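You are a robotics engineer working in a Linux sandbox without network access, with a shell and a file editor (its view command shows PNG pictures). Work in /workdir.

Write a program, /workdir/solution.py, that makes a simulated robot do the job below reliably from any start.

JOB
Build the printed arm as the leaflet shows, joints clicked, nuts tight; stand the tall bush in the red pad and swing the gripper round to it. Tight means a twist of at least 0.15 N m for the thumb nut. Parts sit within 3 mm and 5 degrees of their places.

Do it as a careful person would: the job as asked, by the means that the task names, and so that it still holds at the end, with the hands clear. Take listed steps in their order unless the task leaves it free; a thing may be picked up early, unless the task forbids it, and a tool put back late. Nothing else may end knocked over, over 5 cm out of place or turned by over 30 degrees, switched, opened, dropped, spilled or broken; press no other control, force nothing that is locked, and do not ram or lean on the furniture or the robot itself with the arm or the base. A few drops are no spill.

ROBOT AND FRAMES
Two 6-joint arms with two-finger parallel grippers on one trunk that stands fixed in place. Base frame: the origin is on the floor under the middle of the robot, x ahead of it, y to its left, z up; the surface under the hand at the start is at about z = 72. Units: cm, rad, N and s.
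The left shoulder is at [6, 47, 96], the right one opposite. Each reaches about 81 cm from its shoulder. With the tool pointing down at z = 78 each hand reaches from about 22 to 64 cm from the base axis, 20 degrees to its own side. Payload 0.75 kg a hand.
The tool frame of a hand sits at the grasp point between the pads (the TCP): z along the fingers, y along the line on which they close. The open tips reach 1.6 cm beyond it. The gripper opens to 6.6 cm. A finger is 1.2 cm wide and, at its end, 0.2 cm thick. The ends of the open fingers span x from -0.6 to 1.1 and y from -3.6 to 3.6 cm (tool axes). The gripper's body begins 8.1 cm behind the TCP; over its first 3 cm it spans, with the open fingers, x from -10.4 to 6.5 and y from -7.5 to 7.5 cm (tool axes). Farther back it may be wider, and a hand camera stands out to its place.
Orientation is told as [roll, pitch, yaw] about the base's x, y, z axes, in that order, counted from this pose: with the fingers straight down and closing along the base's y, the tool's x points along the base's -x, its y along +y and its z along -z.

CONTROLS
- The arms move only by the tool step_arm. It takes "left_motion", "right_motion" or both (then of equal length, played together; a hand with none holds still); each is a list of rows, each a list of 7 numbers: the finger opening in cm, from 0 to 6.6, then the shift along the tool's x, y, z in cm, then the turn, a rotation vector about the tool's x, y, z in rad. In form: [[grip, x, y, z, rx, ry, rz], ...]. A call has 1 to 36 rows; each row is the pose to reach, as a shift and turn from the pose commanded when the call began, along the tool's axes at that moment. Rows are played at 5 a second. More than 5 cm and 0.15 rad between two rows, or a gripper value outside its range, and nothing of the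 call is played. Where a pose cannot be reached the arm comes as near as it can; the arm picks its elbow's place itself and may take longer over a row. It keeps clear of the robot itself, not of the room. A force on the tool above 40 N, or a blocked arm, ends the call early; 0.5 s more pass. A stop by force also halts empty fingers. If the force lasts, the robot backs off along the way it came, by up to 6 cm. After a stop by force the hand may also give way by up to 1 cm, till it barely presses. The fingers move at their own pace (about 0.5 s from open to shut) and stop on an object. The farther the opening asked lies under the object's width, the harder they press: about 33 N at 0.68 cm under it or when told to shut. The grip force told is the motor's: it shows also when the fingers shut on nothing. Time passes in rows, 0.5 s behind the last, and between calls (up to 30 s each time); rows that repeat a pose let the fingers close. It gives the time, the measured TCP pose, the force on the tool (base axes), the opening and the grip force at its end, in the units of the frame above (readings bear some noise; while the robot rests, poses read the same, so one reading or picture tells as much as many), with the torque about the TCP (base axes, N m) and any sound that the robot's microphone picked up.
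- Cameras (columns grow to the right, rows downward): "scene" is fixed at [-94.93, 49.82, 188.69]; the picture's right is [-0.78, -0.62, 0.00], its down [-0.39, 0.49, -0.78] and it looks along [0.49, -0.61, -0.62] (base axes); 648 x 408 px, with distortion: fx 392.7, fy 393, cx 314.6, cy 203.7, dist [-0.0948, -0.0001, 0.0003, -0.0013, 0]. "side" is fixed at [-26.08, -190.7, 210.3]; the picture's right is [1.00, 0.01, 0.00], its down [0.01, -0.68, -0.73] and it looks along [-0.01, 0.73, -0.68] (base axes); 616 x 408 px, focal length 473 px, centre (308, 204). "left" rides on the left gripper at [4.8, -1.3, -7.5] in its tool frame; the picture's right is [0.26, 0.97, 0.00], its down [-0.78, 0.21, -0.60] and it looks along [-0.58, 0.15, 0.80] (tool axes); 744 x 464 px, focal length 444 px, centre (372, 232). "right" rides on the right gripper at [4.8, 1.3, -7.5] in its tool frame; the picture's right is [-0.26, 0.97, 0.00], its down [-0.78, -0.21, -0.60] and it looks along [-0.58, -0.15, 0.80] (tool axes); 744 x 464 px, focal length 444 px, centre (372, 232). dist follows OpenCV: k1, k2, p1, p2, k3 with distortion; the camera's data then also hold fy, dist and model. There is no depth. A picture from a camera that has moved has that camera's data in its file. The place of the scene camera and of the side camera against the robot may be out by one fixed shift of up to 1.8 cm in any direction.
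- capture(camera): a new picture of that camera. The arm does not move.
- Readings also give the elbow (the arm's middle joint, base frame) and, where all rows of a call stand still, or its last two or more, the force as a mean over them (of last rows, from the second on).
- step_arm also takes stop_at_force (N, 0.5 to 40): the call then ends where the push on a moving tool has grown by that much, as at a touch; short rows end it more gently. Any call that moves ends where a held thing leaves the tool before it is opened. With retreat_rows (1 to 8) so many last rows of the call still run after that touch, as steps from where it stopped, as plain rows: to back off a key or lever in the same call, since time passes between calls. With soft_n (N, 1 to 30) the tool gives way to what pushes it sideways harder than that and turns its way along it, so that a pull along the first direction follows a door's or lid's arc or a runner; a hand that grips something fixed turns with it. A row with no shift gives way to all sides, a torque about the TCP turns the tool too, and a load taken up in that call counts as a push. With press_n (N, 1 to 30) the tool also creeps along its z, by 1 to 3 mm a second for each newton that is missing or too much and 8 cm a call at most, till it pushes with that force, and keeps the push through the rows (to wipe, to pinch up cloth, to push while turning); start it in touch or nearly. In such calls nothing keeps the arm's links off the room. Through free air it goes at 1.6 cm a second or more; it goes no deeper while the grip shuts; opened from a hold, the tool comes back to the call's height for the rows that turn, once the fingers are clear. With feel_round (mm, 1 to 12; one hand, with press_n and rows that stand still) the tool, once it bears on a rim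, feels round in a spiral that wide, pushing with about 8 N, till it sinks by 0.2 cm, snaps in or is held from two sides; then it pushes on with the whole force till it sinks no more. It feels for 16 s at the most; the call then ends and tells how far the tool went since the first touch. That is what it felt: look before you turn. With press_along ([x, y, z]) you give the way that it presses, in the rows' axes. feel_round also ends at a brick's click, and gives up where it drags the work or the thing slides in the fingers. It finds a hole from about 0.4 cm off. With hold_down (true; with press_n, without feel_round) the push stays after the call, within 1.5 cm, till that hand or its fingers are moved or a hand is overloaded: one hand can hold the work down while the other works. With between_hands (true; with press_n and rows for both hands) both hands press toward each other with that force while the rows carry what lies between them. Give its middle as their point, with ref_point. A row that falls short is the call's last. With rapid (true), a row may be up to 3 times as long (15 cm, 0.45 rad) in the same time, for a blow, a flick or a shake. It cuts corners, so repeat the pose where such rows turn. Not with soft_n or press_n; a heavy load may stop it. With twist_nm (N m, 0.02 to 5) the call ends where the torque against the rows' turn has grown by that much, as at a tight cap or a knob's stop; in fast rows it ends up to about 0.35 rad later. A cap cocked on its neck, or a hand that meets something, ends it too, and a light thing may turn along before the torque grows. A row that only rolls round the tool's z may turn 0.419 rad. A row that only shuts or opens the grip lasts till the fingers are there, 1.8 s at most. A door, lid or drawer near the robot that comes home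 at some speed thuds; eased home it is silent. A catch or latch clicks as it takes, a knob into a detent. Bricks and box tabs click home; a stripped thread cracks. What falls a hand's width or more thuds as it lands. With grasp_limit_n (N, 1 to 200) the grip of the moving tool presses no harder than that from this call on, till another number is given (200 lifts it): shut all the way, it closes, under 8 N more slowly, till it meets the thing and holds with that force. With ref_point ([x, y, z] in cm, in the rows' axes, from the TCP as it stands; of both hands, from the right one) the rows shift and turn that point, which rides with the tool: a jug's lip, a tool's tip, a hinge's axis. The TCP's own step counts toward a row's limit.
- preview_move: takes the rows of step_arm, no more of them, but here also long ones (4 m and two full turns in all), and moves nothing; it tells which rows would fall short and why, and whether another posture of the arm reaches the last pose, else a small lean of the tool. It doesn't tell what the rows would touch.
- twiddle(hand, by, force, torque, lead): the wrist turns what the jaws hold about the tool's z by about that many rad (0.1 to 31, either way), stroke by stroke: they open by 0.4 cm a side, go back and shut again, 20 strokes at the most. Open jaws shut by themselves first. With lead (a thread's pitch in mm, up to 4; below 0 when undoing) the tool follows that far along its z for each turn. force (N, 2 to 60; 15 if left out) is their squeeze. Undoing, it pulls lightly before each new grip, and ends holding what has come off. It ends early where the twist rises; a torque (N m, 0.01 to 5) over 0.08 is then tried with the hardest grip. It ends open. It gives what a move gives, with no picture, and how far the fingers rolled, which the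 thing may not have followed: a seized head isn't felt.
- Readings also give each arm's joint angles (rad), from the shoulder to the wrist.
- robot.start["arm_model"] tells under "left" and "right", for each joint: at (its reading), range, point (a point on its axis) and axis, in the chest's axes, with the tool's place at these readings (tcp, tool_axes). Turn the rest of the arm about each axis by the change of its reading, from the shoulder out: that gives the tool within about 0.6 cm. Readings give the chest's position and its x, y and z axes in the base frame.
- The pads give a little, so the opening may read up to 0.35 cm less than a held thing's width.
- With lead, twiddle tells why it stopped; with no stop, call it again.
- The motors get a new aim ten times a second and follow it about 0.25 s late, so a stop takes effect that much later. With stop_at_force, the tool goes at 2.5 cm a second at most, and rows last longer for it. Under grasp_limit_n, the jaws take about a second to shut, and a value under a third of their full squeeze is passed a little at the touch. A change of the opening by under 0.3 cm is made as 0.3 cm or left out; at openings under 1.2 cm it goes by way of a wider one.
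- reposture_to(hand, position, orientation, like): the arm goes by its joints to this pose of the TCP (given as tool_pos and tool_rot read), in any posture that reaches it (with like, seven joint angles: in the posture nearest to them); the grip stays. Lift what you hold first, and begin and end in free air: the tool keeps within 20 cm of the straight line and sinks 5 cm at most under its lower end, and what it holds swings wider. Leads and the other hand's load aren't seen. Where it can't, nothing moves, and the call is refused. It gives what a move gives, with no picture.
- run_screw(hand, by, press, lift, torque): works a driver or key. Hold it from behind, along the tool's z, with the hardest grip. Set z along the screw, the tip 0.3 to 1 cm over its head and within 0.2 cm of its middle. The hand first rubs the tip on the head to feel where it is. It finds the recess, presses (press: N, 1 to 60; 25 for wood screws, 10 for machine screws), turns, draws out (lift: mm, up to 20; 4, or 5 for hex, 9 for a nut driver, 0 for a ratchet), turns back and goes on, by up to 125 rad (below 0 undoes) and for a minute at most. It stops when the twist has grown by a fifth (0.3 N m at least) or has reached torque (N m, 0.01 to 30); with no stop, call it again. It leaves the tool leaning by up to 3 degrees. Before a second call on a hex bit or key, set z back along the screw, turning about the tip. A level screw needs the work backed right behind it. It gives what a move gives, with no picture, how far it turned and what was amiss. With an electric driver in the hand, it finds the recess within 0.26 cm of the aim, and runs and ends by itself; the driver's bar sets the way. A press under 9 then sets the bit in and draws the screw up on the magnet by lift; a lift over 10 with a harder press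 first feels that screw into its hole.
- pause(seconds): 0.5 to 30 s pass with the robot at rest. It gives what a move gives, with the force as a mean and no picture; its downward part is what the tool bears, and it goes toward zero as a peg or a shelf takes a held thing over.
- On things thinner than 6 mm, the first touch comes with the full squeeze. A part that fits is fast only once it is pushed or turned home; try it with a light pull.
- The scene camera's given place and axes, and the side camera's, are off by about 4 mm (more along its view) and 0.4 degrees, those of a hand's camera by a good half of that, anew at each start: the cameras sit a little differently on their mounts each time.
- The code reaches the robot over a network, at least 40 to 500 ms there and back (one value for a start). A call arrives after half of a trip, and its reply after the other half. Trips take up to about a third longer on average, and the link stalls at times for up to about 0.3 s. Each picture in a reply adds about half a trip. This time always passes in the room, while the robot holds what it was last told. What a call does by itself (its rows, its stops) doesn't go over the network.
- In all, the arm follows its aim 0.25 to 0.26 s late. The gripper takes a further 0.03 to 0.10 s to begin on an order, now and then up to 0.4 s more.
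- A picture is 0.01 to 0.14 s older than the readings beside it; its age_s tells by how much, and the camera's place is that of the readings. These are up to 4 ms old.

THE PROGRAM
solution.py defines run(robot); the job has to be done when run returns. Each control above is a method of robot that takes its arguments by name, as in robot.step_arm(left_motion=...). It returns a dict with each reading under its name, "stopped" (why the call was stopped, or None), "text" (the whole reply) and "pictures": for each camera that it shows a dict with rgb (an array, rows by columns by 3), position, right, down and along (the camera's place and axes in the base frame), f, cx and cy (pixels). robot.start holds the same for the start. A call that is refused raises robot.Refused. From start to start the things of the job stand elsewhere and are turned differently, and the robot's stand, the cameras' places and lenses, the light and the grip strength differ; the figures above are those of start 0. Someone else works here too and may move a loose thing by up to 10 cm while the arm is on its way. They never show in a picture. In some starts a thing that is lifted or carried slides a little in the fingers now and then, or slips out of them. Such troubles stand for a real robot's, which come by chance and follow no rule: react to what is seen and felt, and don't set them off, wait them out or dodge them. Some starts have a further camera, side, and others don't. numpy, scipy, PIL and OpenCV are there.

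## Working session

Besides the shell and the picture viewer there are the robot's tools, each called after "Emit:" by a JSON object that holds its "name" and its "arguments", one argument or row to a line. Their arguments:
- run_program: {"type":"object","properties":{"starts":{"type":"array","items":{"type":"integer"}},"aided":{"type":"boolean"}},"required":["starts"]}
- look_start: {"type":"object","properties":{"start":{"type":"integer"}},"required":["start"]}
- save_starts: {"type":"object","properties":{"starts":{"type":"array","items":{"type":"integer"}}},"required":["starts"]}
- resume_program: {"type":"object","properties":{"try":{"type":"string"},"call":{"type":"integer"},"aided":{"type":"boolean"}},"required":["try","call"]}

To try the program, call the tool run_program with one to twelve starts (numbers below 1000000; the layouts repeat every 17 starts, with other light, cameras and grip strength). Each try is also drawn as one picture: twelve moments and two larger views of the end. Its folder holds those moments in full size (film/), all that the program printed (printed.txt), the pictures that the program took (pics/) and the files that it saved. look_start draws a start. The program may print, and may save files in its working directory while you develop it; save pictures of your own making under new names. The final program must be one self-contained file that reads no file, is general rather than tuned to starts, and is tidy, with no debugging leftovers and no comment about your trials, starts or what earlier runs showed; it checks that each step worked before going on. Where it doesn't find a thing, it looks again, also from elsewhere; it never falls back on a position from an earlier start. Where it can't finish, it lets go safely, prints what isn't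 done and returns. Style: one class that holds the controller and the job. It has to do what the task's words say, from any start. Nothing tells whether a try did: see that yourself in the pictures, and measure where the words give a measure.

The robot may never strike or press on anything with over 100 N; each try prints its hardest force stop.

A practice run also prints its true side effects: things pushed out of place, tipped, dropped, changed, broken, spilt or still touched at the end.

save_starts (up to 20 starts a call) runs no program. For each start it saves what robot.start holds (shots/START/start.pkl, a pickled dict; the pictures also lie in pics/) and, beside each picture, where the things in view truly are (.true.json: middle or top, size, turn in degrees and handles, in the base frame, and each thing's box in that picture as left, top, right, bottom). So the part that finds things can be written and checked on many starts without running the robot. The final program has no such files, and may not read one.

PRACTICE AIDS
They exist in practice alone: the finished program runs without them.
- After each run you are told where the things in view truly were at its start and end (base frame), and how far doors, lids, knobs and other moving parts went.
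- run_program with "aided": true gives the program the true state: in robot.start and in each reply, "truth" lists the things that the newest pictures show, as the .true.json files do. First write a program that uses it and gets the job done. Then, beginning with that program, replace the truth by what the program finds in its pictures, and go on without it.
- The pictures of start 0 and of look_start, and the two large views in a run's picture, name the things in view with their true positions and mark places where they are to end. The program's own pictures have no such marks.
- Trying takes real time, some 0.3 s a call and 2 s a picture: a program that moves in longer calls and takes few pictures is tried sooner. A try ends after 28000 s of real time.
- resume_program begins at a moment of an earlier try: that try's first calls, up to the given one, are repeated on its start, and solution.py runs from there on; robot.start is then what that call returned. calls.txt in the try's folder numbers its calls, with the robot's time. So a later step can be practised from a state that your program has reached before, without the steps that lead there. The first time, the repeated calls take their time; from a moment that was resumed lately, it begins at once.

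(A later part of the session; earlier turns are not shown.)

```bash
cd /workdir; cat src/p3.py
```

```text
class Setback(Exception):
    """A step went wrong in a way that another try may mend."""


class ArmBuilder:
    """The controller and the job.

    A node is a hand, a camera or a thing. Each but a hand has a pose in its parent's frame, and
    each has six places in the filter's state for the twist by which that pose is corrected.
    """

    def __init__(self, robot):
        self.robot = robot
        self.state, self.doubt = np.zeros(0), np.zeros((0, 0))
        self.nodes, self.arms, self.gone, self.snaps = {}, {}, {'hub'}, 0
        for hand, side in (("left", -1), ("right", 1)):
            shoulder = np.add(robot.start["chest position"], [6, -47 * side, 0])
            read, picture = tool_reading(robot.start, hand), robot.start["pictures"][hand]
            mount = inverse(read) @ frame(picture["right"], picture["down"], picture["along"], picture["position"])
            joints = backward(shoulder, read, joint_reading(robot.start, hand))
            self.arms[hand] = Record(shoulder=shoulder, mount=mount, joints=joints, aim=forward(shoulder, joints + DROOP),
                                     rest=DROOP, way=np.zeros(6),
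                                     grip=OPEN, opening=robot.start[hand + "_grip_width"], errors=self.widen(ARM_ERRORS),
                                     view=view_of(picture), calibrated=False)
            self.add(hand, None, HERE, WANDER)
            self.add(hand + " camera", hand, mount, MOUNT)

    # -------------------------------------------------------------- the estimate

    def widen(self, sigmas):
        self.state = np.r_[self.state, np.zeros(len(sigmas))]
        self.doubt = block_diag(self.doubt, np.diag(np.square(sigmas)))
        return slice(len(self.state) - len(sigmas), len(self.state))

    def add(self, name, parent, local, sigmas, kind=None):
        self.nodes[name] = Record(parent=parent, local=local, slot=self.widen(sigmas), kind=kind, score=0.0, lost=False)

    def things(self):
        return [name for name, node in self.nodes.items() if node.kind and not node.lost]

    def root(self, name):
        return name if self.nodes[name].parent in (None, "table") else self.root(self.nodes[name].parent)

    def bend(self, hand, joints):
        """By how much the joints truly stand off their readings."""
        arm = self.arms[hand]
        errors = self.state[arm.errors]
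        return errors[:6] + errors[6:] * levers(arm.shoulder, joints)

    def joints(self, hand):
        return self.arms[hand].joints + self.bend(hand, self.arms[hand].joints)

    def pose(self, name):
        if name == "table":
            return shift(z=TABLE)
        node = self.nodes[name]
        base = self.pose(node.parent) if node.parent else forward(self.arms[name].shoulder, self.joints(name))
        return base @ node.local @ pose_of(self.state[node.slot])

    def rates(self, name):
        """The twist of a node in the base frame for a change of each place of the state."""
        if name == "table":
            return np.zeros((6, len(self.state)))
        node = self.nodes[name]
        rates = self.rates(node.parent or "table")
        rates[:, node.slot] = adjoint(self.pose(name))
        if not node.parent:
            arm = self.arms[name]
            columns = jacobian(arm.shoulder, self.joints(name))
            rates[:, arm.errors] = np.c_[columns, columns * levers(arm.shoulder, arm.joints)]
        return rates

    def between(self, base, name):
        return inverse(self.pose(base)) @ self.pose(name)

    def link(self, base, name):
        """Like rates, for a node's pose against another's, in its own axes."""
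        return adjoint(inverse(self.pose(name))) @ (self.rates(name) - self.rates(base))

    def doubt_between(self, base, name):
        link = self.link(base, name)
        return link @ self.doubt @ link.T

    def learn(self, base, name, pose, info, pull=0.0):
        """Takes in that a node lies at about this pose in another's frame."""
        before = self.state.copy()
        for _ in range(3):
            link, miss = self.link(base, name), twist_of(inverse(pose) @ self.between(base, name))
            gain = self.doubt @ link.T @ inverse(np.eye(6) + info @ link @ self.doubt @ link.T)
            self.state = before + gain @ (pull - info @ (miss + link @ (before - self.state)))
            if norm(miss[:3]) < 0.3 and norm(miss[3:]) < 0.02:
                break
        self.doubt -= gain @ info @ link @ self.doubt
        self.doubt = (self.doubt + self.doubt.T) / 2

    def loosen(self, name, sigmas, point=(0, 0, 0)):
        """Takes in that a node may have shifted, and turned about a point of it."""
        slot, axes = self.nodes[name].slot, adjoint(shift(*point))
        self.doubt[slot, slot] += axes * np.square(sigmas) @ axes.T

    def attach(self, name, parent):
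        """From now on a thing moves with another parent."""
        node, link, local = self.nodes[name], self.link(parent, name), self.between(parent, name)
        self.doubt[node.slot] = link @ self.doubt
        self.doubt[:, node.slot] = self.doubt @ link.T
        node.parent, node.local, self.state[node.slot] = parent, local, 0

    def put(self, name, parent, local, sigmas):
        """Starts a thing's estimate anew."""
        node = self.nodes[name]
        node.parent, node.local, node.lost = parent, local, False
        self.state[node.slot] = self.doubt[node.slot] = self.doubt[:, node.slot] = 0
        self.loosen(name, sigmas)

    def moved(self, hand, read, like):
        """Takes in a new reading of a tool's pose; what the model of the arm misses changes as it travels."""
        arm, slot = self.arms[hand], self.nodes[hand].slot
        joints = backward(arm.shoulder, read, like)
        kept = np.exp(-norm((joints - arm.joints) * TRAVEL))
        arm.joints = joints
        self.state[slot] *= kept
        self.doubt[slot] *= kept
        self.doubt[:, slot] *= kept
        self.loosen(hand, WANDER * np.sqrt(1 - kept ** 2))

    # -------------------------------------------------------------- looking

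    def arm_bodies(self, hand):
        arm, tool = self.arms[hand], self.pose(hand)
        return [(jaws(round(arm.opening, 1)), tool), (palm(hand), tool), (LINK, chain(arm.shoulder, self.joints(hand))[3][0])]

    def snap(self, hand):
        """A new picture, with a mask of what no arm covers."""
        view, arm = view_of(self.listen(self.robot.capture(camera=hand))["pictures"][hand]), self.arms[hand]
        self.moved(hand, view.told @ inverse(arm.mount), arm.joints)
        view.hand, view.camera, arm.view = hand, hand + " camera", view
        view.free = ~grown(silhouette(view, jaws(round(arm.opening, 1)), self.between(view.camera, hand)), 6)
        return view

    def shown(self, view, body, pose, others, most=420):
        """The edges of a body that show; its pose and the others' count in the camera's frame."""
        edges = outline_from(body, inverse(pose)[:3, 3], most)
        points = carry(pose, edges[:, :3])
        keep = within(view, project(view, points), 6) & (points[:, 2] > 2)
        for other, place, margin in others:
            if keep.any():
                back = inverse(place)
                keep[keep] = ~hides(other, carry(back, points[keep]), back[:3, 3], margin)
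        return edges[keep]

    def blockers(self, camera, hand, without=None):
        """All that may hide something from a hand's camera at a pose, in the camera's frame."""
        bodies = [(self.nodes[name].kind.body, self.pose(name), 0.0) for name in self.things() if name != without]
        bodies += [(body, pose, 0.15) for body, pose in self.arm_bodies(OTHER[hand])]
        own = jaws(round(self.arms[hand].opening, 1)), self.between(hand + " camera", hand), 0.06
        return [own] + [(body, inverse(camera) @ pose, margin) for body, pose, margin in bodies]

    def track(self, view, name, slack_=0.0, start=HERE):
        """Fits a thing to a picture, from where it is thought to be."""
        body, camera = self.nodes[name].kind.body, self.pose(view.camera)
        others = self.blockers(camera, view.hand, name)
        result = fit(view, inverse(camera) @ self.pose(name) @ start, lambda pose: self.shown(view, body, pose, others),
                     self.doubt_between(view.camera, name) + np.diag(np.square(slack_) * np.ones(6)))
        if result:
            result.whole = len(result.edges) / max(1, len(outline_from(body, inverse(result.pose)[:3, 3], 420)))
        return result

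    def study(self, view, first=()):
        """Learns from all things that a picture shows; gives the score of each that should show."""
        ranges = {name: carry(self.between(view.camera, name), self.nodes[name].kind.body.centre) for name in self.things()}
        sizes = {name: self.nodes[name].kind.body.radius / norm(at) for name, at in ranges.items()}
        ahead = [name for name, at in ranges.items() if norm(at) < 45 and unit(at)[2] + sizes[name] > 0.7 and name != "leaflet"]
        scores = {}
        for name in sorted(ahead, key=lambda name: (name not in first, -sizes[name])):
            result = self.track(view, name)
            if result:
                scores[name] = result.score
                if result.score > 0.75 * self.nodes[name].kind.score and result.surprise < 6 and (len(result.edges) > 45 or result.scatter < 3):
                    self.learn(view.camera, name, result.pose, result.info, result.pull)
                elif self.loose(name) and len(result.edges) > 60 and result.whole > 0.7:
                    self.nodes[name].lost = True
                self.report(view, name, result)
        return scores

    def borne(self, name):
        """Whether a thing turns with the hub."""
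        return name == "hub" or name in self.nodes and self.borne(self.nodes[name].parent)

    def hub_angle(self):
        return twist_of(inverse(HUB_START) @ self.between("stand", "hub"))[5]

    def swivel(self, angle, sigma):
        """Takes in that the hub has turned by about an angle."""
        self.nodes["hub"].local = self.nodes["hub"].local @ turn(angle * Z)
        self.loosen("hub", [0, 0, 0, 0, 0, sigma])

    def find_hub(self, view):
        """Where what the hub bears fits a picture badly, tries the hub at its other angles."""
        names = [name for name in self.things() if self.borne(name) and not self.nodes[name].kind.round]

        def merit(angle):
            self.swivel(angle, 0)
            results = [self.track(view, name, [0.05, 0.05, 0.02, 0.002, 0.002, 0.03]) for name in names]
            self.swivel(-angle, 0)
            results = [result for result in results if result]
            return sum(result.score * len(result.edges) for result in results) / (60 + sum(len(result.edges) for result in results))

        here = merit(0)
        if here < GOOD:
            best, angle = max((merit(angle), angle) for angle in np.arange(0, -1.35, -0.1) - self.hub_angle())
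            if best > max(GOOD, 1.3 * here):
                self.swivel(angle, 0.06)

    def loose(self, name):
        return self.nodes[name].parent == "table" and name not in ("stand", "leaflet")

    def look(self, hand, first=()):
        return self.study(self.snap(hand), first)

    def report(self, view, name, result):
        pass

    def calibrate(self, view):
        """Learns how the camera sits on its hand from the edges of the jaws."""
        body = jaws(round(self.arms[view.hand].opening, 2))
        result = fit(view, self.between(view.camera, view.hand), lambda pose: self.shown(view, body, pose, []),
                     self.doubt_between(view.camera, view.hand))
        if result and result.score > GOOD:
            self.learn(view.camera, view.hand, result.pose, result.info, result.pull)
            self.arms[view.hand].calibrated = True
        self.report(view, view.hand, result)

    def search(self, view, wanted):
        """Looks in a picture for things that are wanted, and enters those that it finds."""
        camera = self.pose(view.camera)
        others = self.blockers(camera, view.hand)
        view.unclaimed = np.ones_like(view.free)
        for body, pose, margin in others:
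            mask = view.free if margin else view.unclaimed
            mask &= ~grown(silhouette(view, body, pose), 4)
        axes = adjoint(inverse(camera)) @ self.rates(view.camera)
        found = []
        for kind in dict.fromkeys(map(kind_of, wanted)):
            sort = KINDS[kind]
            for rest in sort.rests:
                for pose in guesses(view, camera, sort, rest):
                    back = adjoint(inverse(pose)) @ axes
                    flat = adjoint(inverse(rest)) * np.multiply(ON_TABLE, [1, 1, 1, 1, 1, 0.01 if sort.round else 1])
                    flat[:, 5] *= min(1, 5 * sort.step / sort.body.radius)
                    doubt = anchored(back @ self.doubt @ back.T + flat @ flat.T, pose, sort.spot, sort.step)
                    result = fit(view, pose, lambda at: self.shown(view, sort.body, at, others), doubt)
                    if result:
                        found.append((kind, rest, result))
        for kind, rest, result in sorted(found, key=lambda entry: -entry[2].score):
            sort = KINDS[kind]
            names = [name for name in wanted if kind_of(name) == kind and name not in self.things()]
            result.sighted, result.inside, result.ring = stands_out(view, sort, result.pose)
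            result.place = camera @ result.pose
            result.taken = bool(names and result.score > sort.score and result.inside > sort.filled and result.ring > sort.bare and result.sighted > sort.sighted
                                and self.vacant(sort.body, camera @ result.pose))
            self.report(view, kind + "?", result)
            if result.taken:
                self.enter(view, names[0], rest, result)
                camera = self.pose(view.camera)
                view.unclaimed &= ~grown(silhouette(view, sort.body, result.pose), 4)

    def vacant(self, body, pose):
        middle = carry(pose, body.pieces[0].mean(0))
        return all(distance(self.nodes[name].kind.body, carry(inverse(self.pose(name)), middle)) > 0.3 for name in self.things())

    def enter(self, view, name, rest, result):
        """Takes a thing that was found on the table into the estimate."""
        sort = KINDS[kind_of(name)]
        pose = self.between("table", view.camera) @ result.pose @ inverse(rest)
        local = shift(*pose[:2, 3]) @ turn(bearing(pose[:3, 0]) * Z) @ rest
        if name not in self.nodes:
            self.add(name, "table", local, np.zeros(6), sort)
        self.put(name, "table", local, np.zeros(6))
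        flat = adjoint(inverse(rest)) * np.multiply(ON_TABLE, [4, 4, 1, 1, 1, 0.01 if sort.round else 1])
        self.doubt[self.nodes[name].slot, self.nodes[name].slot] = flat @ flat.T
        if name != "leaflet":
            self.learn(view.camera, name, result.pose, result.info, result.pull)
        if name == "stand":
            self.add("hub", "stand", HUB_START, [0.02, 0.02, 0.02, 0.002, 0.002, 0.03], KINDS["hub"])
```

```bash
cd /workdir; cat src/p4.py src/p5.py
```

```text
    # -------------------------------------------------------------- moving

    def listen(self, reply):
        self.snaps += any(sound in reply["text"] for sound in ("snap", "click"))
        return reply

    def take(self, reply):
        for hand, arm in self.arms.items():
            self.moved(hand, tool_reading(reply, hand), joint_reading(reply, hand))
            arm.opening = max(0.0, reply[hand + "_grip_width"])
        return self.listen(reply)

    def lead(self, hand):
        """How far the command of each joint lies ahead of its reading."""
        arm = self.arms[hand]
        return backward(arm.shoulder, arm.aim, arm.joints) - arm.joints

    def play(self, hand, poses, grip=None, touching=False, **options):
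        """Commands the tool through poses.

        way tells to which side of its friction each joint is loaded, and rest is the lead of its
        command that would hold it in the middle.
        """
        arm = self.arms[hand]
        grips = np.broadcast_to(arm.grip if grip is None else grip, len(poses))
        rows = [[float(g), *map(float, twist_of(inverse(arm.aim) @ pose))] for g, pose in zip(grips, poses)]
        for step in np.diff([backward(arm.shoulder, pose, arm.joints) for pose in (arm.aim, *poses)], axis=0):
            arm.way = np.clip(arm.way + step / FRICTION, -1, 1)
        reply = self.take(self.robot.step_arm(**{hand + "_motion": rows}, **options))
        arm.grip, arm.aim = grips[-1], poses[-1]
        if reply["stopped"]:
            arm.aim, arm.rest, arm.way = tool_reading(reply, hand), DROOP, np.clip(-DROOP / FRICTION, -1, 1)
        elif not touching:
            arm.rest = np.clip(self.lead(hand) - arm.way * FRICTION, DROOP - 0.035, DROOP + 0.035)
        for name in self.held(hand):
            if "left the tool" in reply["text"] or arm.opening < max(arm.width - 0.6, 0.15):
                self.attach(name, "table")
                self.nodes[name].lost = self.nodes[name].fallen = True
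                raise Setback(f"the {kind_of(name)} slipped out of the {hand} hand")
        return reply

    def follow(self, hand, corners, pace=1.0, grip=None, **options):
        """Commands the joints along straight lines through corners, starting and ending gently."""
        arm = self.arms[hand]
        path = densify([backward(arm.shoulder, arm.aim, arm.joints), *corners], 0.02)
        poses = chain(arm.shoulder, path)[-1]
        steps = np.array([twist_of(step) for step in inverse(poses[:-1]) @ poses[1:]])
        cost = np.max([norm(steps[:, :3], axis=1) / 4, norm(steps[:, 3:], axis=1) / 0.125,
                       np.abs(np.diff(path, axis=0)).max(1) / 0.2], 0)
        cost = np.r_[0, np.cumsum(cost + 1e-9)] / pace
        count = int(cost[-1] + min(2, 3 * cost[-1])) + 1
        speeds = np.minimum(np.minimum(np.arange(count) + 1, count - np.arange(count)), 3)
        marks = cost[-1] * np.cumsum(speeds) / speeds.sum()
        poses = chain(arm.shoulder, np.array([np.interp(marks, cost, angles) for angles in path.T]).T)[-1]
        if grip is not None and grip != arm.grip:
            poses = np.r_[[arm.aim], poses]
        for part in np.array_split(poses, 1 + (len(poses) - 1) // 35):
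            reply = self.play(hand, part, grip, **options)
            if reply["stopped"]:
                break
        return reply

    def reading_for(self, hand, joints):
        return joints - self.bend(hand, joints - self.bend(hand, joints))

    def obstacles(self, skip=()):
        """The things that no hand holds."""
        names = [name for name in self.things() if name not in skip and self.root(name) not in self.arms]
        return [(PLATFORM, HERE)] + [(self.nodes[name].kind.body, self.pose(name)) for name in names]

    def held(self, hand):
        return [name for name in self.things() if self.nodes[name].parent == hand]

    def load(self, hand):
        """What a hand holds, with its pose in the tool's frame."""
        return [(self.nodes[name].kind.body, self.between(hand, name)) for name in self.held(hand)]

    def room(self, hand, joints, obstacles, opening=None, load=(), enough=2.5):
        """For a stack of true joint angles, the arm's least distance from the table and from obstacles."""
        frames = chain(self.arms[hand].shoulder, joints)
        opening = self.arms[hand].opening if opening is None else opening
        parts = [(jaws(round(opening, 1)), frames[-1], 0.0), (palm(hand), frames[-1], 0.6), (LINK, frames[3], 1.0)]
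        room = np.full(len(frames[0]), enough)
        for body, poses, spare in parts + [(body, frames[-1] @ held, 0.0) for body, held in load]:
            room = np.minimum(room, carry(poses, body.corners)[..., 2].min(1) - TABLE - spare)
            middles = carry(poses, [body.centre])[:, 0]
            for other, place in obstacles:
                if norm(middles - carry(place, other.centre), axis=1).min() < body.radius + other.radius + enough:
                    room = np.minimum(room, gaps(body, inverse(place) @ poses, other, enough + spare) - spare)
        return room

    def other_arm(self, hand):
        other = OTHER[hand]
        return self.arm_bodies(other) + [(body, self.pose(other) @ held) for body, held in self.load(other)]

    def route(self, hand, goal, opening):
        """Corners of a free way to true joint angles, or None."""
        shoulder, start = self.arms[hand].shoulder, self.joints(hand)
        obstacles, load = self.obstacles() + self.other_arm(hand), self.load(hand)
        ends = [forward(shoulder, joints) for joints in (start, goal)]
        least = self.room(hand, np.array([start, goal]), obstacles, opening, load)

        @lru_cache(maxsize=None)
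        def free(first, last, slope):
            path = densify([first, last], 0.04)
            places = chain(shoulder, path)[-1][:, :3, 3]
            needed = [room - 0.2 + slope * norm(places - end[:3, 3], axis=1) for room, end in zip(least, ends)]
            return np.all(self.room(hand, path, obstacles, opening, load) >= np.minimum(np.min(needed, 0), 11 * slope))

        def exits(pose, joints, slope):
            away = [shift(z=rise) @ pose @ shift(z=-back) for rise, back in ((0, 7), (7, 0), (8, 8), (16, 5), (24, 12), (12, 18))]
            away += [shift(*6 * unit(np.array(way))) @ pose for way in product((-1, 0, 1), (-1, 0, 1), (0.2, 1)) if slope < 0.2]
            return [joints] + [q for q in (backward(shoulder, pose, joints) for pose in away) if slack(q) > 0]

        high = [[], [backward(shoulder, parked(hand))], [(start + goal) / 2 + [0, -0.45, 0.1, 0, 0, 0]]]
        for slope in (0.2, 0.12, 0.06):
            ways = [[start, a, *via, b, goal] for a in exits(ends[0], start, slope) for b in exits(ends[1], goal, slope) for via in high]
            for way in sorted(ways, key=lambda way: norm(np.diff(way, axis=0) * TRAVEL, axis=1).sum()):
                legs = list(zip(map(tuple, way), map(tuple, way[1:])))
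                if all(free(*leg, slope) for leg in (legs[0], legs[-1], *legs[1:-1])):
                    return way[1:]

    def make_way(self, hand, poses):
        """Parks the other arm if it is near any of these poses."""
        joints = np.array([backward(self.arms[hand].shoulder, pose) for pose in poses])
        others = self.other_arm(hand)
        if np.any(self.room(hand, joints, others, OPEN, enough=4) < self.room(hand, joints, [], OPEN, enough=4)):
            self.travel(OTHER[hand], parked(OTHER[hand]), insist=False)

    def travel(self, hand, pose, grip=None, insist=True):
        """Goes to a pose by a free way; arrives within a centimetre or so."""
        arm = self.arms[hand]
        goal, opening = backward(arm.shoulder, pose), arm.opening if grip is None else max(grip, arm.opening)
        way = self.route(hand, goal, opening)
        if way is None and insist:
            self.travel(OTHER[hand], parked(OTHER[hand]), insist=False)
            way = self.route(hand, goal, opening)
        if way is None:
            raise Setback(f"no free way for the {hand} arm")
        last = [corner for corner in [self.joints(hand), *way] if norm(corner - goal) > 1e-6][-1:] or [goal]
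        corners = [self.reading_for(hand, corner) + DROOP for corner in way]
        corners[-1] = corners[-1] + FRICTION * np.clip((goal - last[0]) / 0.02, -1, 1)
        if self.follow(hand, corners, grip=grip)["stopped"]:
            raise Setback(f"the {hand} arm was stopped on its way")
        arm.aim = blend(arm.aim, forward(arm.shoulder, arm.joints + DROOP + arm.way * FRICTION), 0.4)
        arm.rest = self.lead(hand) - arm.way * FRICTION

    def facing(self, hand, point, distance_, axes, row=120):
        """The tool's pose, with these axes, from which a point shows in a row of the picture."""
        ray = carry(self.nodes[hand + " camera"].local, distance_ * unit(np.array([0, (row - 232) / 444, 1])))
        return shift(*(point - carry(axes, ray))) @ axes

    def stride(self, hand, steps, pace, grip=None, push=None, **options):
        """Turns the joints by steps, with the command of each ahead by its friction.

        push is a force and its point, for a tool that bears on something on its way.
        """
        arm, corners = self.arms[hand], []
        at, way = arm.joints + arm.rest, arm.way
        for step in steps:
            step = step * ((step * way > 0) | (np.abs(step) > 0.0008))
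            way = np.where(step != 0, np.sign(step), way)
            lead = way * FRICTION + (self.strain(hand, at + self.bend(hand, at), *push) if push else 0)
            corners += [at + lead, at + step + lead]
            at = at + step
        return self.follow(hand, corners + [at] * bool(push), pace, grip, touching=bool(push), **options)

    def strain(self, hand, joints, force, point):
        """The lead of each joint's command that makes the tool push with a force at a point."""
        return jacobian(self.arms[hand].shoulder, joints).T @ np.r_[force, np.cross(point, force)] / STIFFNESS

    def glide(self, hand, pose, pace=0.4, grip=None, **options):
        """Goes straight to a nearby pose."""
        now, joints = self.pose(hand), self.joints(hand)
        miss = twist_of(inverse(now) @ pose)
        count = 1 + int(norm(miss[:3]) / 1.5 + norm(miss[3:]) / 0.15)
        path = [backward(self.arms[hand].shoulder, blend(now, pose, n / count), joints) for n in range(count + 1)]
        return self.stride(hand, np.diff(path, axis=0), pace, grip, **options)

    def nudge(self, hand, pose, point):
        """A small step toward a pose, most exact at a point; shoulder and elbow aren't reversed for a trifle."""
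        arm, at, weights = self.arms[hand], shift(*point), np.array([1, 1, 1, 7, 7, 7])
        miss = np.r_[weights * twist_of(inverse(at) @ pose @ inverse(self.pose(hand)) @ at), np.zeros(6)]
        rates = np.r_[weights[:, None] * (adjoint(inverse(at)) @ jacobian(arm.shoulder, self.joints(hand))), 2 * np.eye(6)]
        stiff = np.sign(arm.way) * [0, 1, 1, 0, 0, 0]
        step = lsq_linear(rates, miss, (np.where(stiff > 0, 0, -1), np.where(stiff < 0, 0, 1)))
        if step.cost > 0.03:
            step = lsq_linear(rates, miss)
        return self.stride(hand, [step.x], 0.2)

    def advance(self, hand, goal, point, axis, till=0.0, patience=4):
        """Steps along an axis that ends at a goal of the tool, till so far from it; False where it stalls.

        The point, in the tool's frame, is the one to keep on the line.
        """
        arm, stalls, nearest = self.arms[hand], 0, np.inf
        for _ in range(40):
            miss = carry(goal, point) - carry(self.pose(hand), point)
            left, stalls = miss @ axis, stalls + 1
            if left < nearest - 0.08:
                stalls, nearest, rest = 0, left, arm.rest
            self.trace(hand, left, miss - left * axis)
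            if left < till + 0.06 or stalls >= patience:
                break
            wanted = max(till, left - 0.3) * axis + 0.3 * (miss - left * axis)
            if self.nudge(hand, shift(*-wanted) @ goal, carry(self.pose(hand), point))["stopped"]:
                return False
        arm.rest = rest
        return left < till + 0.06

    def trace(self, *values):
        pass

    def grip(self, hand, opening):
        return self.play(hand, [self.arms[hand].aim] * 2, opening)

    def bear(self, hand, pose, force, point, pace=0.15, **options):
        """Aims for a pose while the tool, which touches something at a point, pushes on it with a force."""
        arm, joints = self.arms[hand], self.joints(hand)
        goal, lead = arm.joints + backward(arm.shoulder, pose, joints) - joints, self.strain(hand, joints, force, point)
        return self.follow(hand, [goal + arm.rest + lead + np.clip(lead, -FRICTION, FRICTION)], pace, touching=True, **options)

    # -------------------------------------------------------------- finding things

    def missing(self):
        return [name for name in NAMES if name not in self.things() and name not in self.gone]

    def scan(self, view):
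        """Tracks what a picture shows, and searches it for what is missing."""
        if not self.arms[view.hand].calibrated:
            self.calibrate(view)
        self.study(view, ["stand"])
        if "stand" not in self.nodes:
            self.search(view, ["stand"])
        if "stand" in self.nodes and self.missing():
            self.search(view, self.missing())

    def survey(self, wanted, thorough=False):
        """Looks over the table till the wanted things are found, each round from other sides."""
        for lap, swing in enumerate((0, 0.5, -0.4)):
            for hand, side in (("right", -1), ("left", 1)):
                for x, y, azimuth, tilt in SURVEY:
                    if not set(wanted) & set(self.missing()) and (lap or not thorough):
                        return
                    pose = self.facing(hand, np.array([x, side * y, TABLE]), 36, pointing(-side * (azimuth + swing), tilt))
                    if self.ease(hand, [pose])[0] < np.inf:
                        self.travel(hand, pose, OPEN)
                        self.scan(self.snap(hand))
                self.travel(hand, parked(hand))
        if set(wanted) & set(self.missing()):
            raise RuntimeError("not found: " + ", ".join(sorted(set(wanted) & set(self.missing()))))

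    # -------------------------------------------------------------- planning

    def ease(self, hand, poses, opening=OPEN, obstacles=None, least=1.5, spare=0.02):
        """A cost for each pose of the tool; infinite where it is out of reach or without the least room."""
        shoulder, obstacles = self.arms[hand].shoulder, self.obstacles() if obstacles is None else obstacles
        poses = np.array(poses)
        reached = norm(carry(poses, [-HAND * Z])[:, 0] - shoulder, axis=1) < UPPER_ARM + FOREARM
        joints, costs = np.zeros((len(poses), 6)), np.full(len(poses), np.inf)
        for n in np.flatnonzero(reached):
            joints[n] = backward(shoulder, poses[n])
            left = slack(joints[n] - self.state[self.arms[hand].errors][:6])
            if left > spare:
                costs[n] = 0.25 / (left + 0.1)
        good = np.flatnonzero(costs < np.inf)
        if len(good):
            room = self.room(hand, joints[good], obstacles, opening)
            costs[good] += np.where(room > least, 0.6 / np.maximum(room, 0.01), np.inf)
        return costs

    def ease_at_work(self, hand, tools, opening, obstacles, away):
        """Like ease, for a hand whose fingertips have to come very near things; away are the poses that it comes from."""
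        costs = np.zeros(len(tools))
        for weight, poses, least in ((0.2, tools, 0.05), (0.8, tools @ shift(z=-1.3), 0.3), (0.3, away, 0.3)):
            good = costs < np.inf
            if good.any():
                costs[good] += weight * self.ease(hand, poses[good], opening, obstacles, least)
        return costs

    def pick_costs(self, hand, name, poses, which=None):
        """The cost of gripping a thing that lies at each of some poses, in each way or in some."""
        grasps, poses = grasps_of(kind_of(name)), np.array(poses)
        grasps = grasps if which is None else [grasps[n] for n in which]
        obstacles, costs = self.obstacles([name]), np.zeros((len(poses), len(grasps)))
        for opening in {grasp.opening for grasp in grasps}:
            alike = [n for n, grasp in enumerate(grasps) if grasp.opening == opening]
            tools = (poses[:, None] @ np.array([grasps[n].pose for n in alike])).reshape(-1, 4, 4)
            costs[:, alike] = self.ease_at_work(hand, tools, opening, obstacles, tools @ shift(z=-APPROACH)).reshape(len(poses), -1)
        return costs + [0.5 * grasp.cost + 0.1 * grasp.roll for grasp in grasps]

    def seat_costs(self, hand, name, seat, free):
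        """For each way to hold a thing, the least cost of seating it, and the seat's turn for that."""
        grasps, turns = grasps_of(kind_of(name)), twins(kind_of(name))
        obstacles, up = self.obstacles([name]), seat[:3, 2]
        costs = np.zeros((len(grasps), len(turns)))
        for width in {grasp.width for grasp in grasps}:
            which = [n for n, grasp in enumerate(grasps) if grasp.width == width]
            tools = np.array([seat @ twin @ grasps[n].pose for n in which for twin in turns])
            _, first, again = np.unique(tools.round(3) + 0.0, axis=0, return_index=True, return_inverse=True)
            cost = self.ease_at_work(hand, tools[first], width + 0.4, obstacles, shift(*(free + HOVER) * up) @ tools[first])
            costs[which] = cost[again.ravel()].reshape(len(which), -1)
        costs += np.array([np.inf if grasp.cost >= 3 else grasp.cost + 0.3 * grasp.roll for grasp in grasps])[:, None]
        return costs.min(1), [turns[n] for n in costs.argmin(1)]

    def outlook(self, hand, name, others):
        """A pose from which a hand's camera best tells how a thing stands to others."""
        poses = {thing: self.pose(thing) for thing in (name, *others)}
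        point = poses[name][:3, 3]
        radial = bearing(point - self.arms[hand].shoulder)
        tools = np.array([self.facing(hand, point, reach, pointing(radial + swing, tilt, roll), 190)
                          for swing in np.linspace(-1.5, 1.5, 11) for reach in (16, 22)
                          for tilt, roll in ((0.15, 0), (0.5, 0), (0.85, 0), (1.0, PI), (1.45, PI))])
        costs = self.ease(hand, tools, least=2.2)
        good = np.flatnonzero(costs < np.inf)
        joints = np.array([backward(self.arms[hand].shoulder, tools[n]) for n in good]).reshape(-1, 6)
        good = good[self.room(hand, joints, self.other_arm(hand), OPEN, enough=4.5) > 4] if len(good) else good
        prior = inverse(self.doubt_between(others[0], name) + 1e-8 * np.eye(6))
        view, best = self.arms[hand].view, (np.inf, None)
        for n in good:
            camera, infos = tools[n] @ self.nodes[hand + " camera"].local, []
            for thing, pose in poses.items():
                seen = inverse(camera) @ pose
                edges = self.shown(view, self.nodes[thing].kind.body, seen, self.blockers(camera, hand, thing), 120)
                axes = adjoint(inverse(pose) @ poses[name])
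                info = information(seen, edges, edge_terms(view, seen, edges)[2], 0.5)[0] if len(edges) > 12 else 0 * prior
                infos.append(axes.T @ info @ axes + np.eye(6))
            doubt = inverse(0.3 * prior + inverse(inverse(infos[0]) + inverse(sum(infos[1:]))))
            cost = np.sqrt(np.diag(doubt) @ [1, 1, 0.3, 2, 2, 4]) + 0.004 * costs[n]
            best = min(best, (cost, n), key=lambda entry: entry[0])
        return None if best[1] is None else tools[best[1]]

    # -------------------------------------------------------------- taking things up

    def confirm(self, hand, name):
        """Whether a thing is seen where it was; a thing that looks much alike both ways round is tried both ways."""
        view, node = self.snap(hand), self.nodes[name]
        if kind_of(name) in ("foot", "column", "bracket"):
            results = [self.track(view, name, [0.1, 0.1, 0, 0, 0, 0.03], start) for start in (HERE, turn(PI * Z))]
            if all(results) and results[1].score > results[0].score + 0.01:
                self.put(name, "table", self.between("table", name) @ turn(PI * Z), ON_TABLE / [5, 5, 1, 1, 1, 5])
        score = self.study(view, [name]).get(name, 0)
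        if score < 0.8 * node.kind.score:
            node.lost = True
            self.search(view, self.missing())
            return False
        return True

    def close_on(self, hand, name, grasp):
        """From in front of a thing, moves in and shuts the jaws on it."""
        arm = self.arms[hand]
        self.glide(hand, self.pose(name) @ grasp.pose @ shift(z=-1.6), grip=grasp.opening)
        if self.look(hand, [name]).get(name, 1) < 0.2 and self.loose(name) or self.nodes[name].lost:
            self.nodes[name].lost = True
            raise Setback(f"the {kind_of(name)} is gone from its place")
        tool = self.pose(name) @ grasp.pose
        self.advance(hand, tool, PINCH, tool[:3, 2], patience=2)
        self.grip(hand, 0)
        if abs(arm.opening - grasp.width + 0.15) > 0.4:
            self.grip(hand, grasp.opening)
            self.glide(hand, self.pose(hand) @ shift(z=-APPROACH))
            self.loosen(name, ON_TABLE / [4, 4, 1, 1, 1, 2])
            raise Setback(f"the jaws missed the {kind_of(name)}")

    def hold(self, hand, name, grasp):
        """Takes in that a thing is now held in a grasp."""
        self.arms[hand].width, self.nodes[name].score = self.arms[hand].opening, 0.0
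        self.attach(name, hand)
        pinch = grasp.pose @ shift(*PINCH)
        self.shake(name, pinch, [0.08, 0.3, 0.08, 0.05, 0.04, 0.05])
        rows = adjoint(inverse(pinch))[[1, 3, 5]] / [[0.04], [0.02], [0.02]]
        self.learn(hand, name, inverse(grasp.pose), rows.T @ rows)

    def pick(self, hand, name, grasp):
        tool = self.pose(name) @ grasp.pose
        self.make_way(hand, [tool, tool @ shift(z=-APPROACH)])
        self.travel(hand, tool @ shift(z=-APPROACH), OPEN)
        if not self.confirm(hand, name) or norm(self.pose(name) @ grasp.pose - tool) > 1.5:
            raise Setback(f"the {kind_of(name)} has been moved")
        self.close_on(hand, name, grasp)
        self.hold(hand, name, grasp)
        self.glide(hand, shift(z=3) @ self.pose(hand))
        self.check_hold(hand, name)

    def take_over(self, hand, name, grasp, pose):
        """Has the other hand bring a thing to a pose in the air, and takes it from there."""
        giver = OTHER[hand]
        self.travel(hand, parked(hand), OPEN)
        self.travel(giver, pose @ self.between(name, giver))
        self.check_hold(giver, name)
        self.travel(hand, self.pose(name) @ grasp.pose @ shift(z=-APPROACH), insist=False)
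        self.look(hand, [name])
        self.close_on(hand, name, grasp)
        self.hold(hand, name, grasp)
        self.grip(giver, min(OPEN, self.arms[giver].opening + 1.4))
        self.glide(giver, self.pose(giver) @ shift(z=-APPROACH))
        self.check_hold(hand, name)
        self.look(giver, [name])

    def shake(self, name, pinch, sigmas):
        """Takes in that a held thing may have shifted; pinch is the frame of the grip in the thing's."""
        slot, axes = self.nodes[name].slot, adjoint(pinch)
        self.doubt[slot, slot] += axes * np.square(sigmas) @ axes.T

    def check_hold(self, hand, name):
        """Looks where a held thing sits in the jaws now."""
        view, node, pinch = self.snap(hand), self.nodes[name], self.between(name, hand) @ shift(*PINCH)
        self.shake(name, pinch, [0.03, 0.01, 0.03, 0.004, 0.015, 0.004])
        result = self.track(view, name)
        if result and result.score < max(0.85 * node.score, 0.75 * node.kind.score):
            self.shake(name, pinch, [0.25, 0.02, 0.25, 0.02, 0.12, 0.02])
        node.score = self.study(view, [name]).get(name, 0)
```

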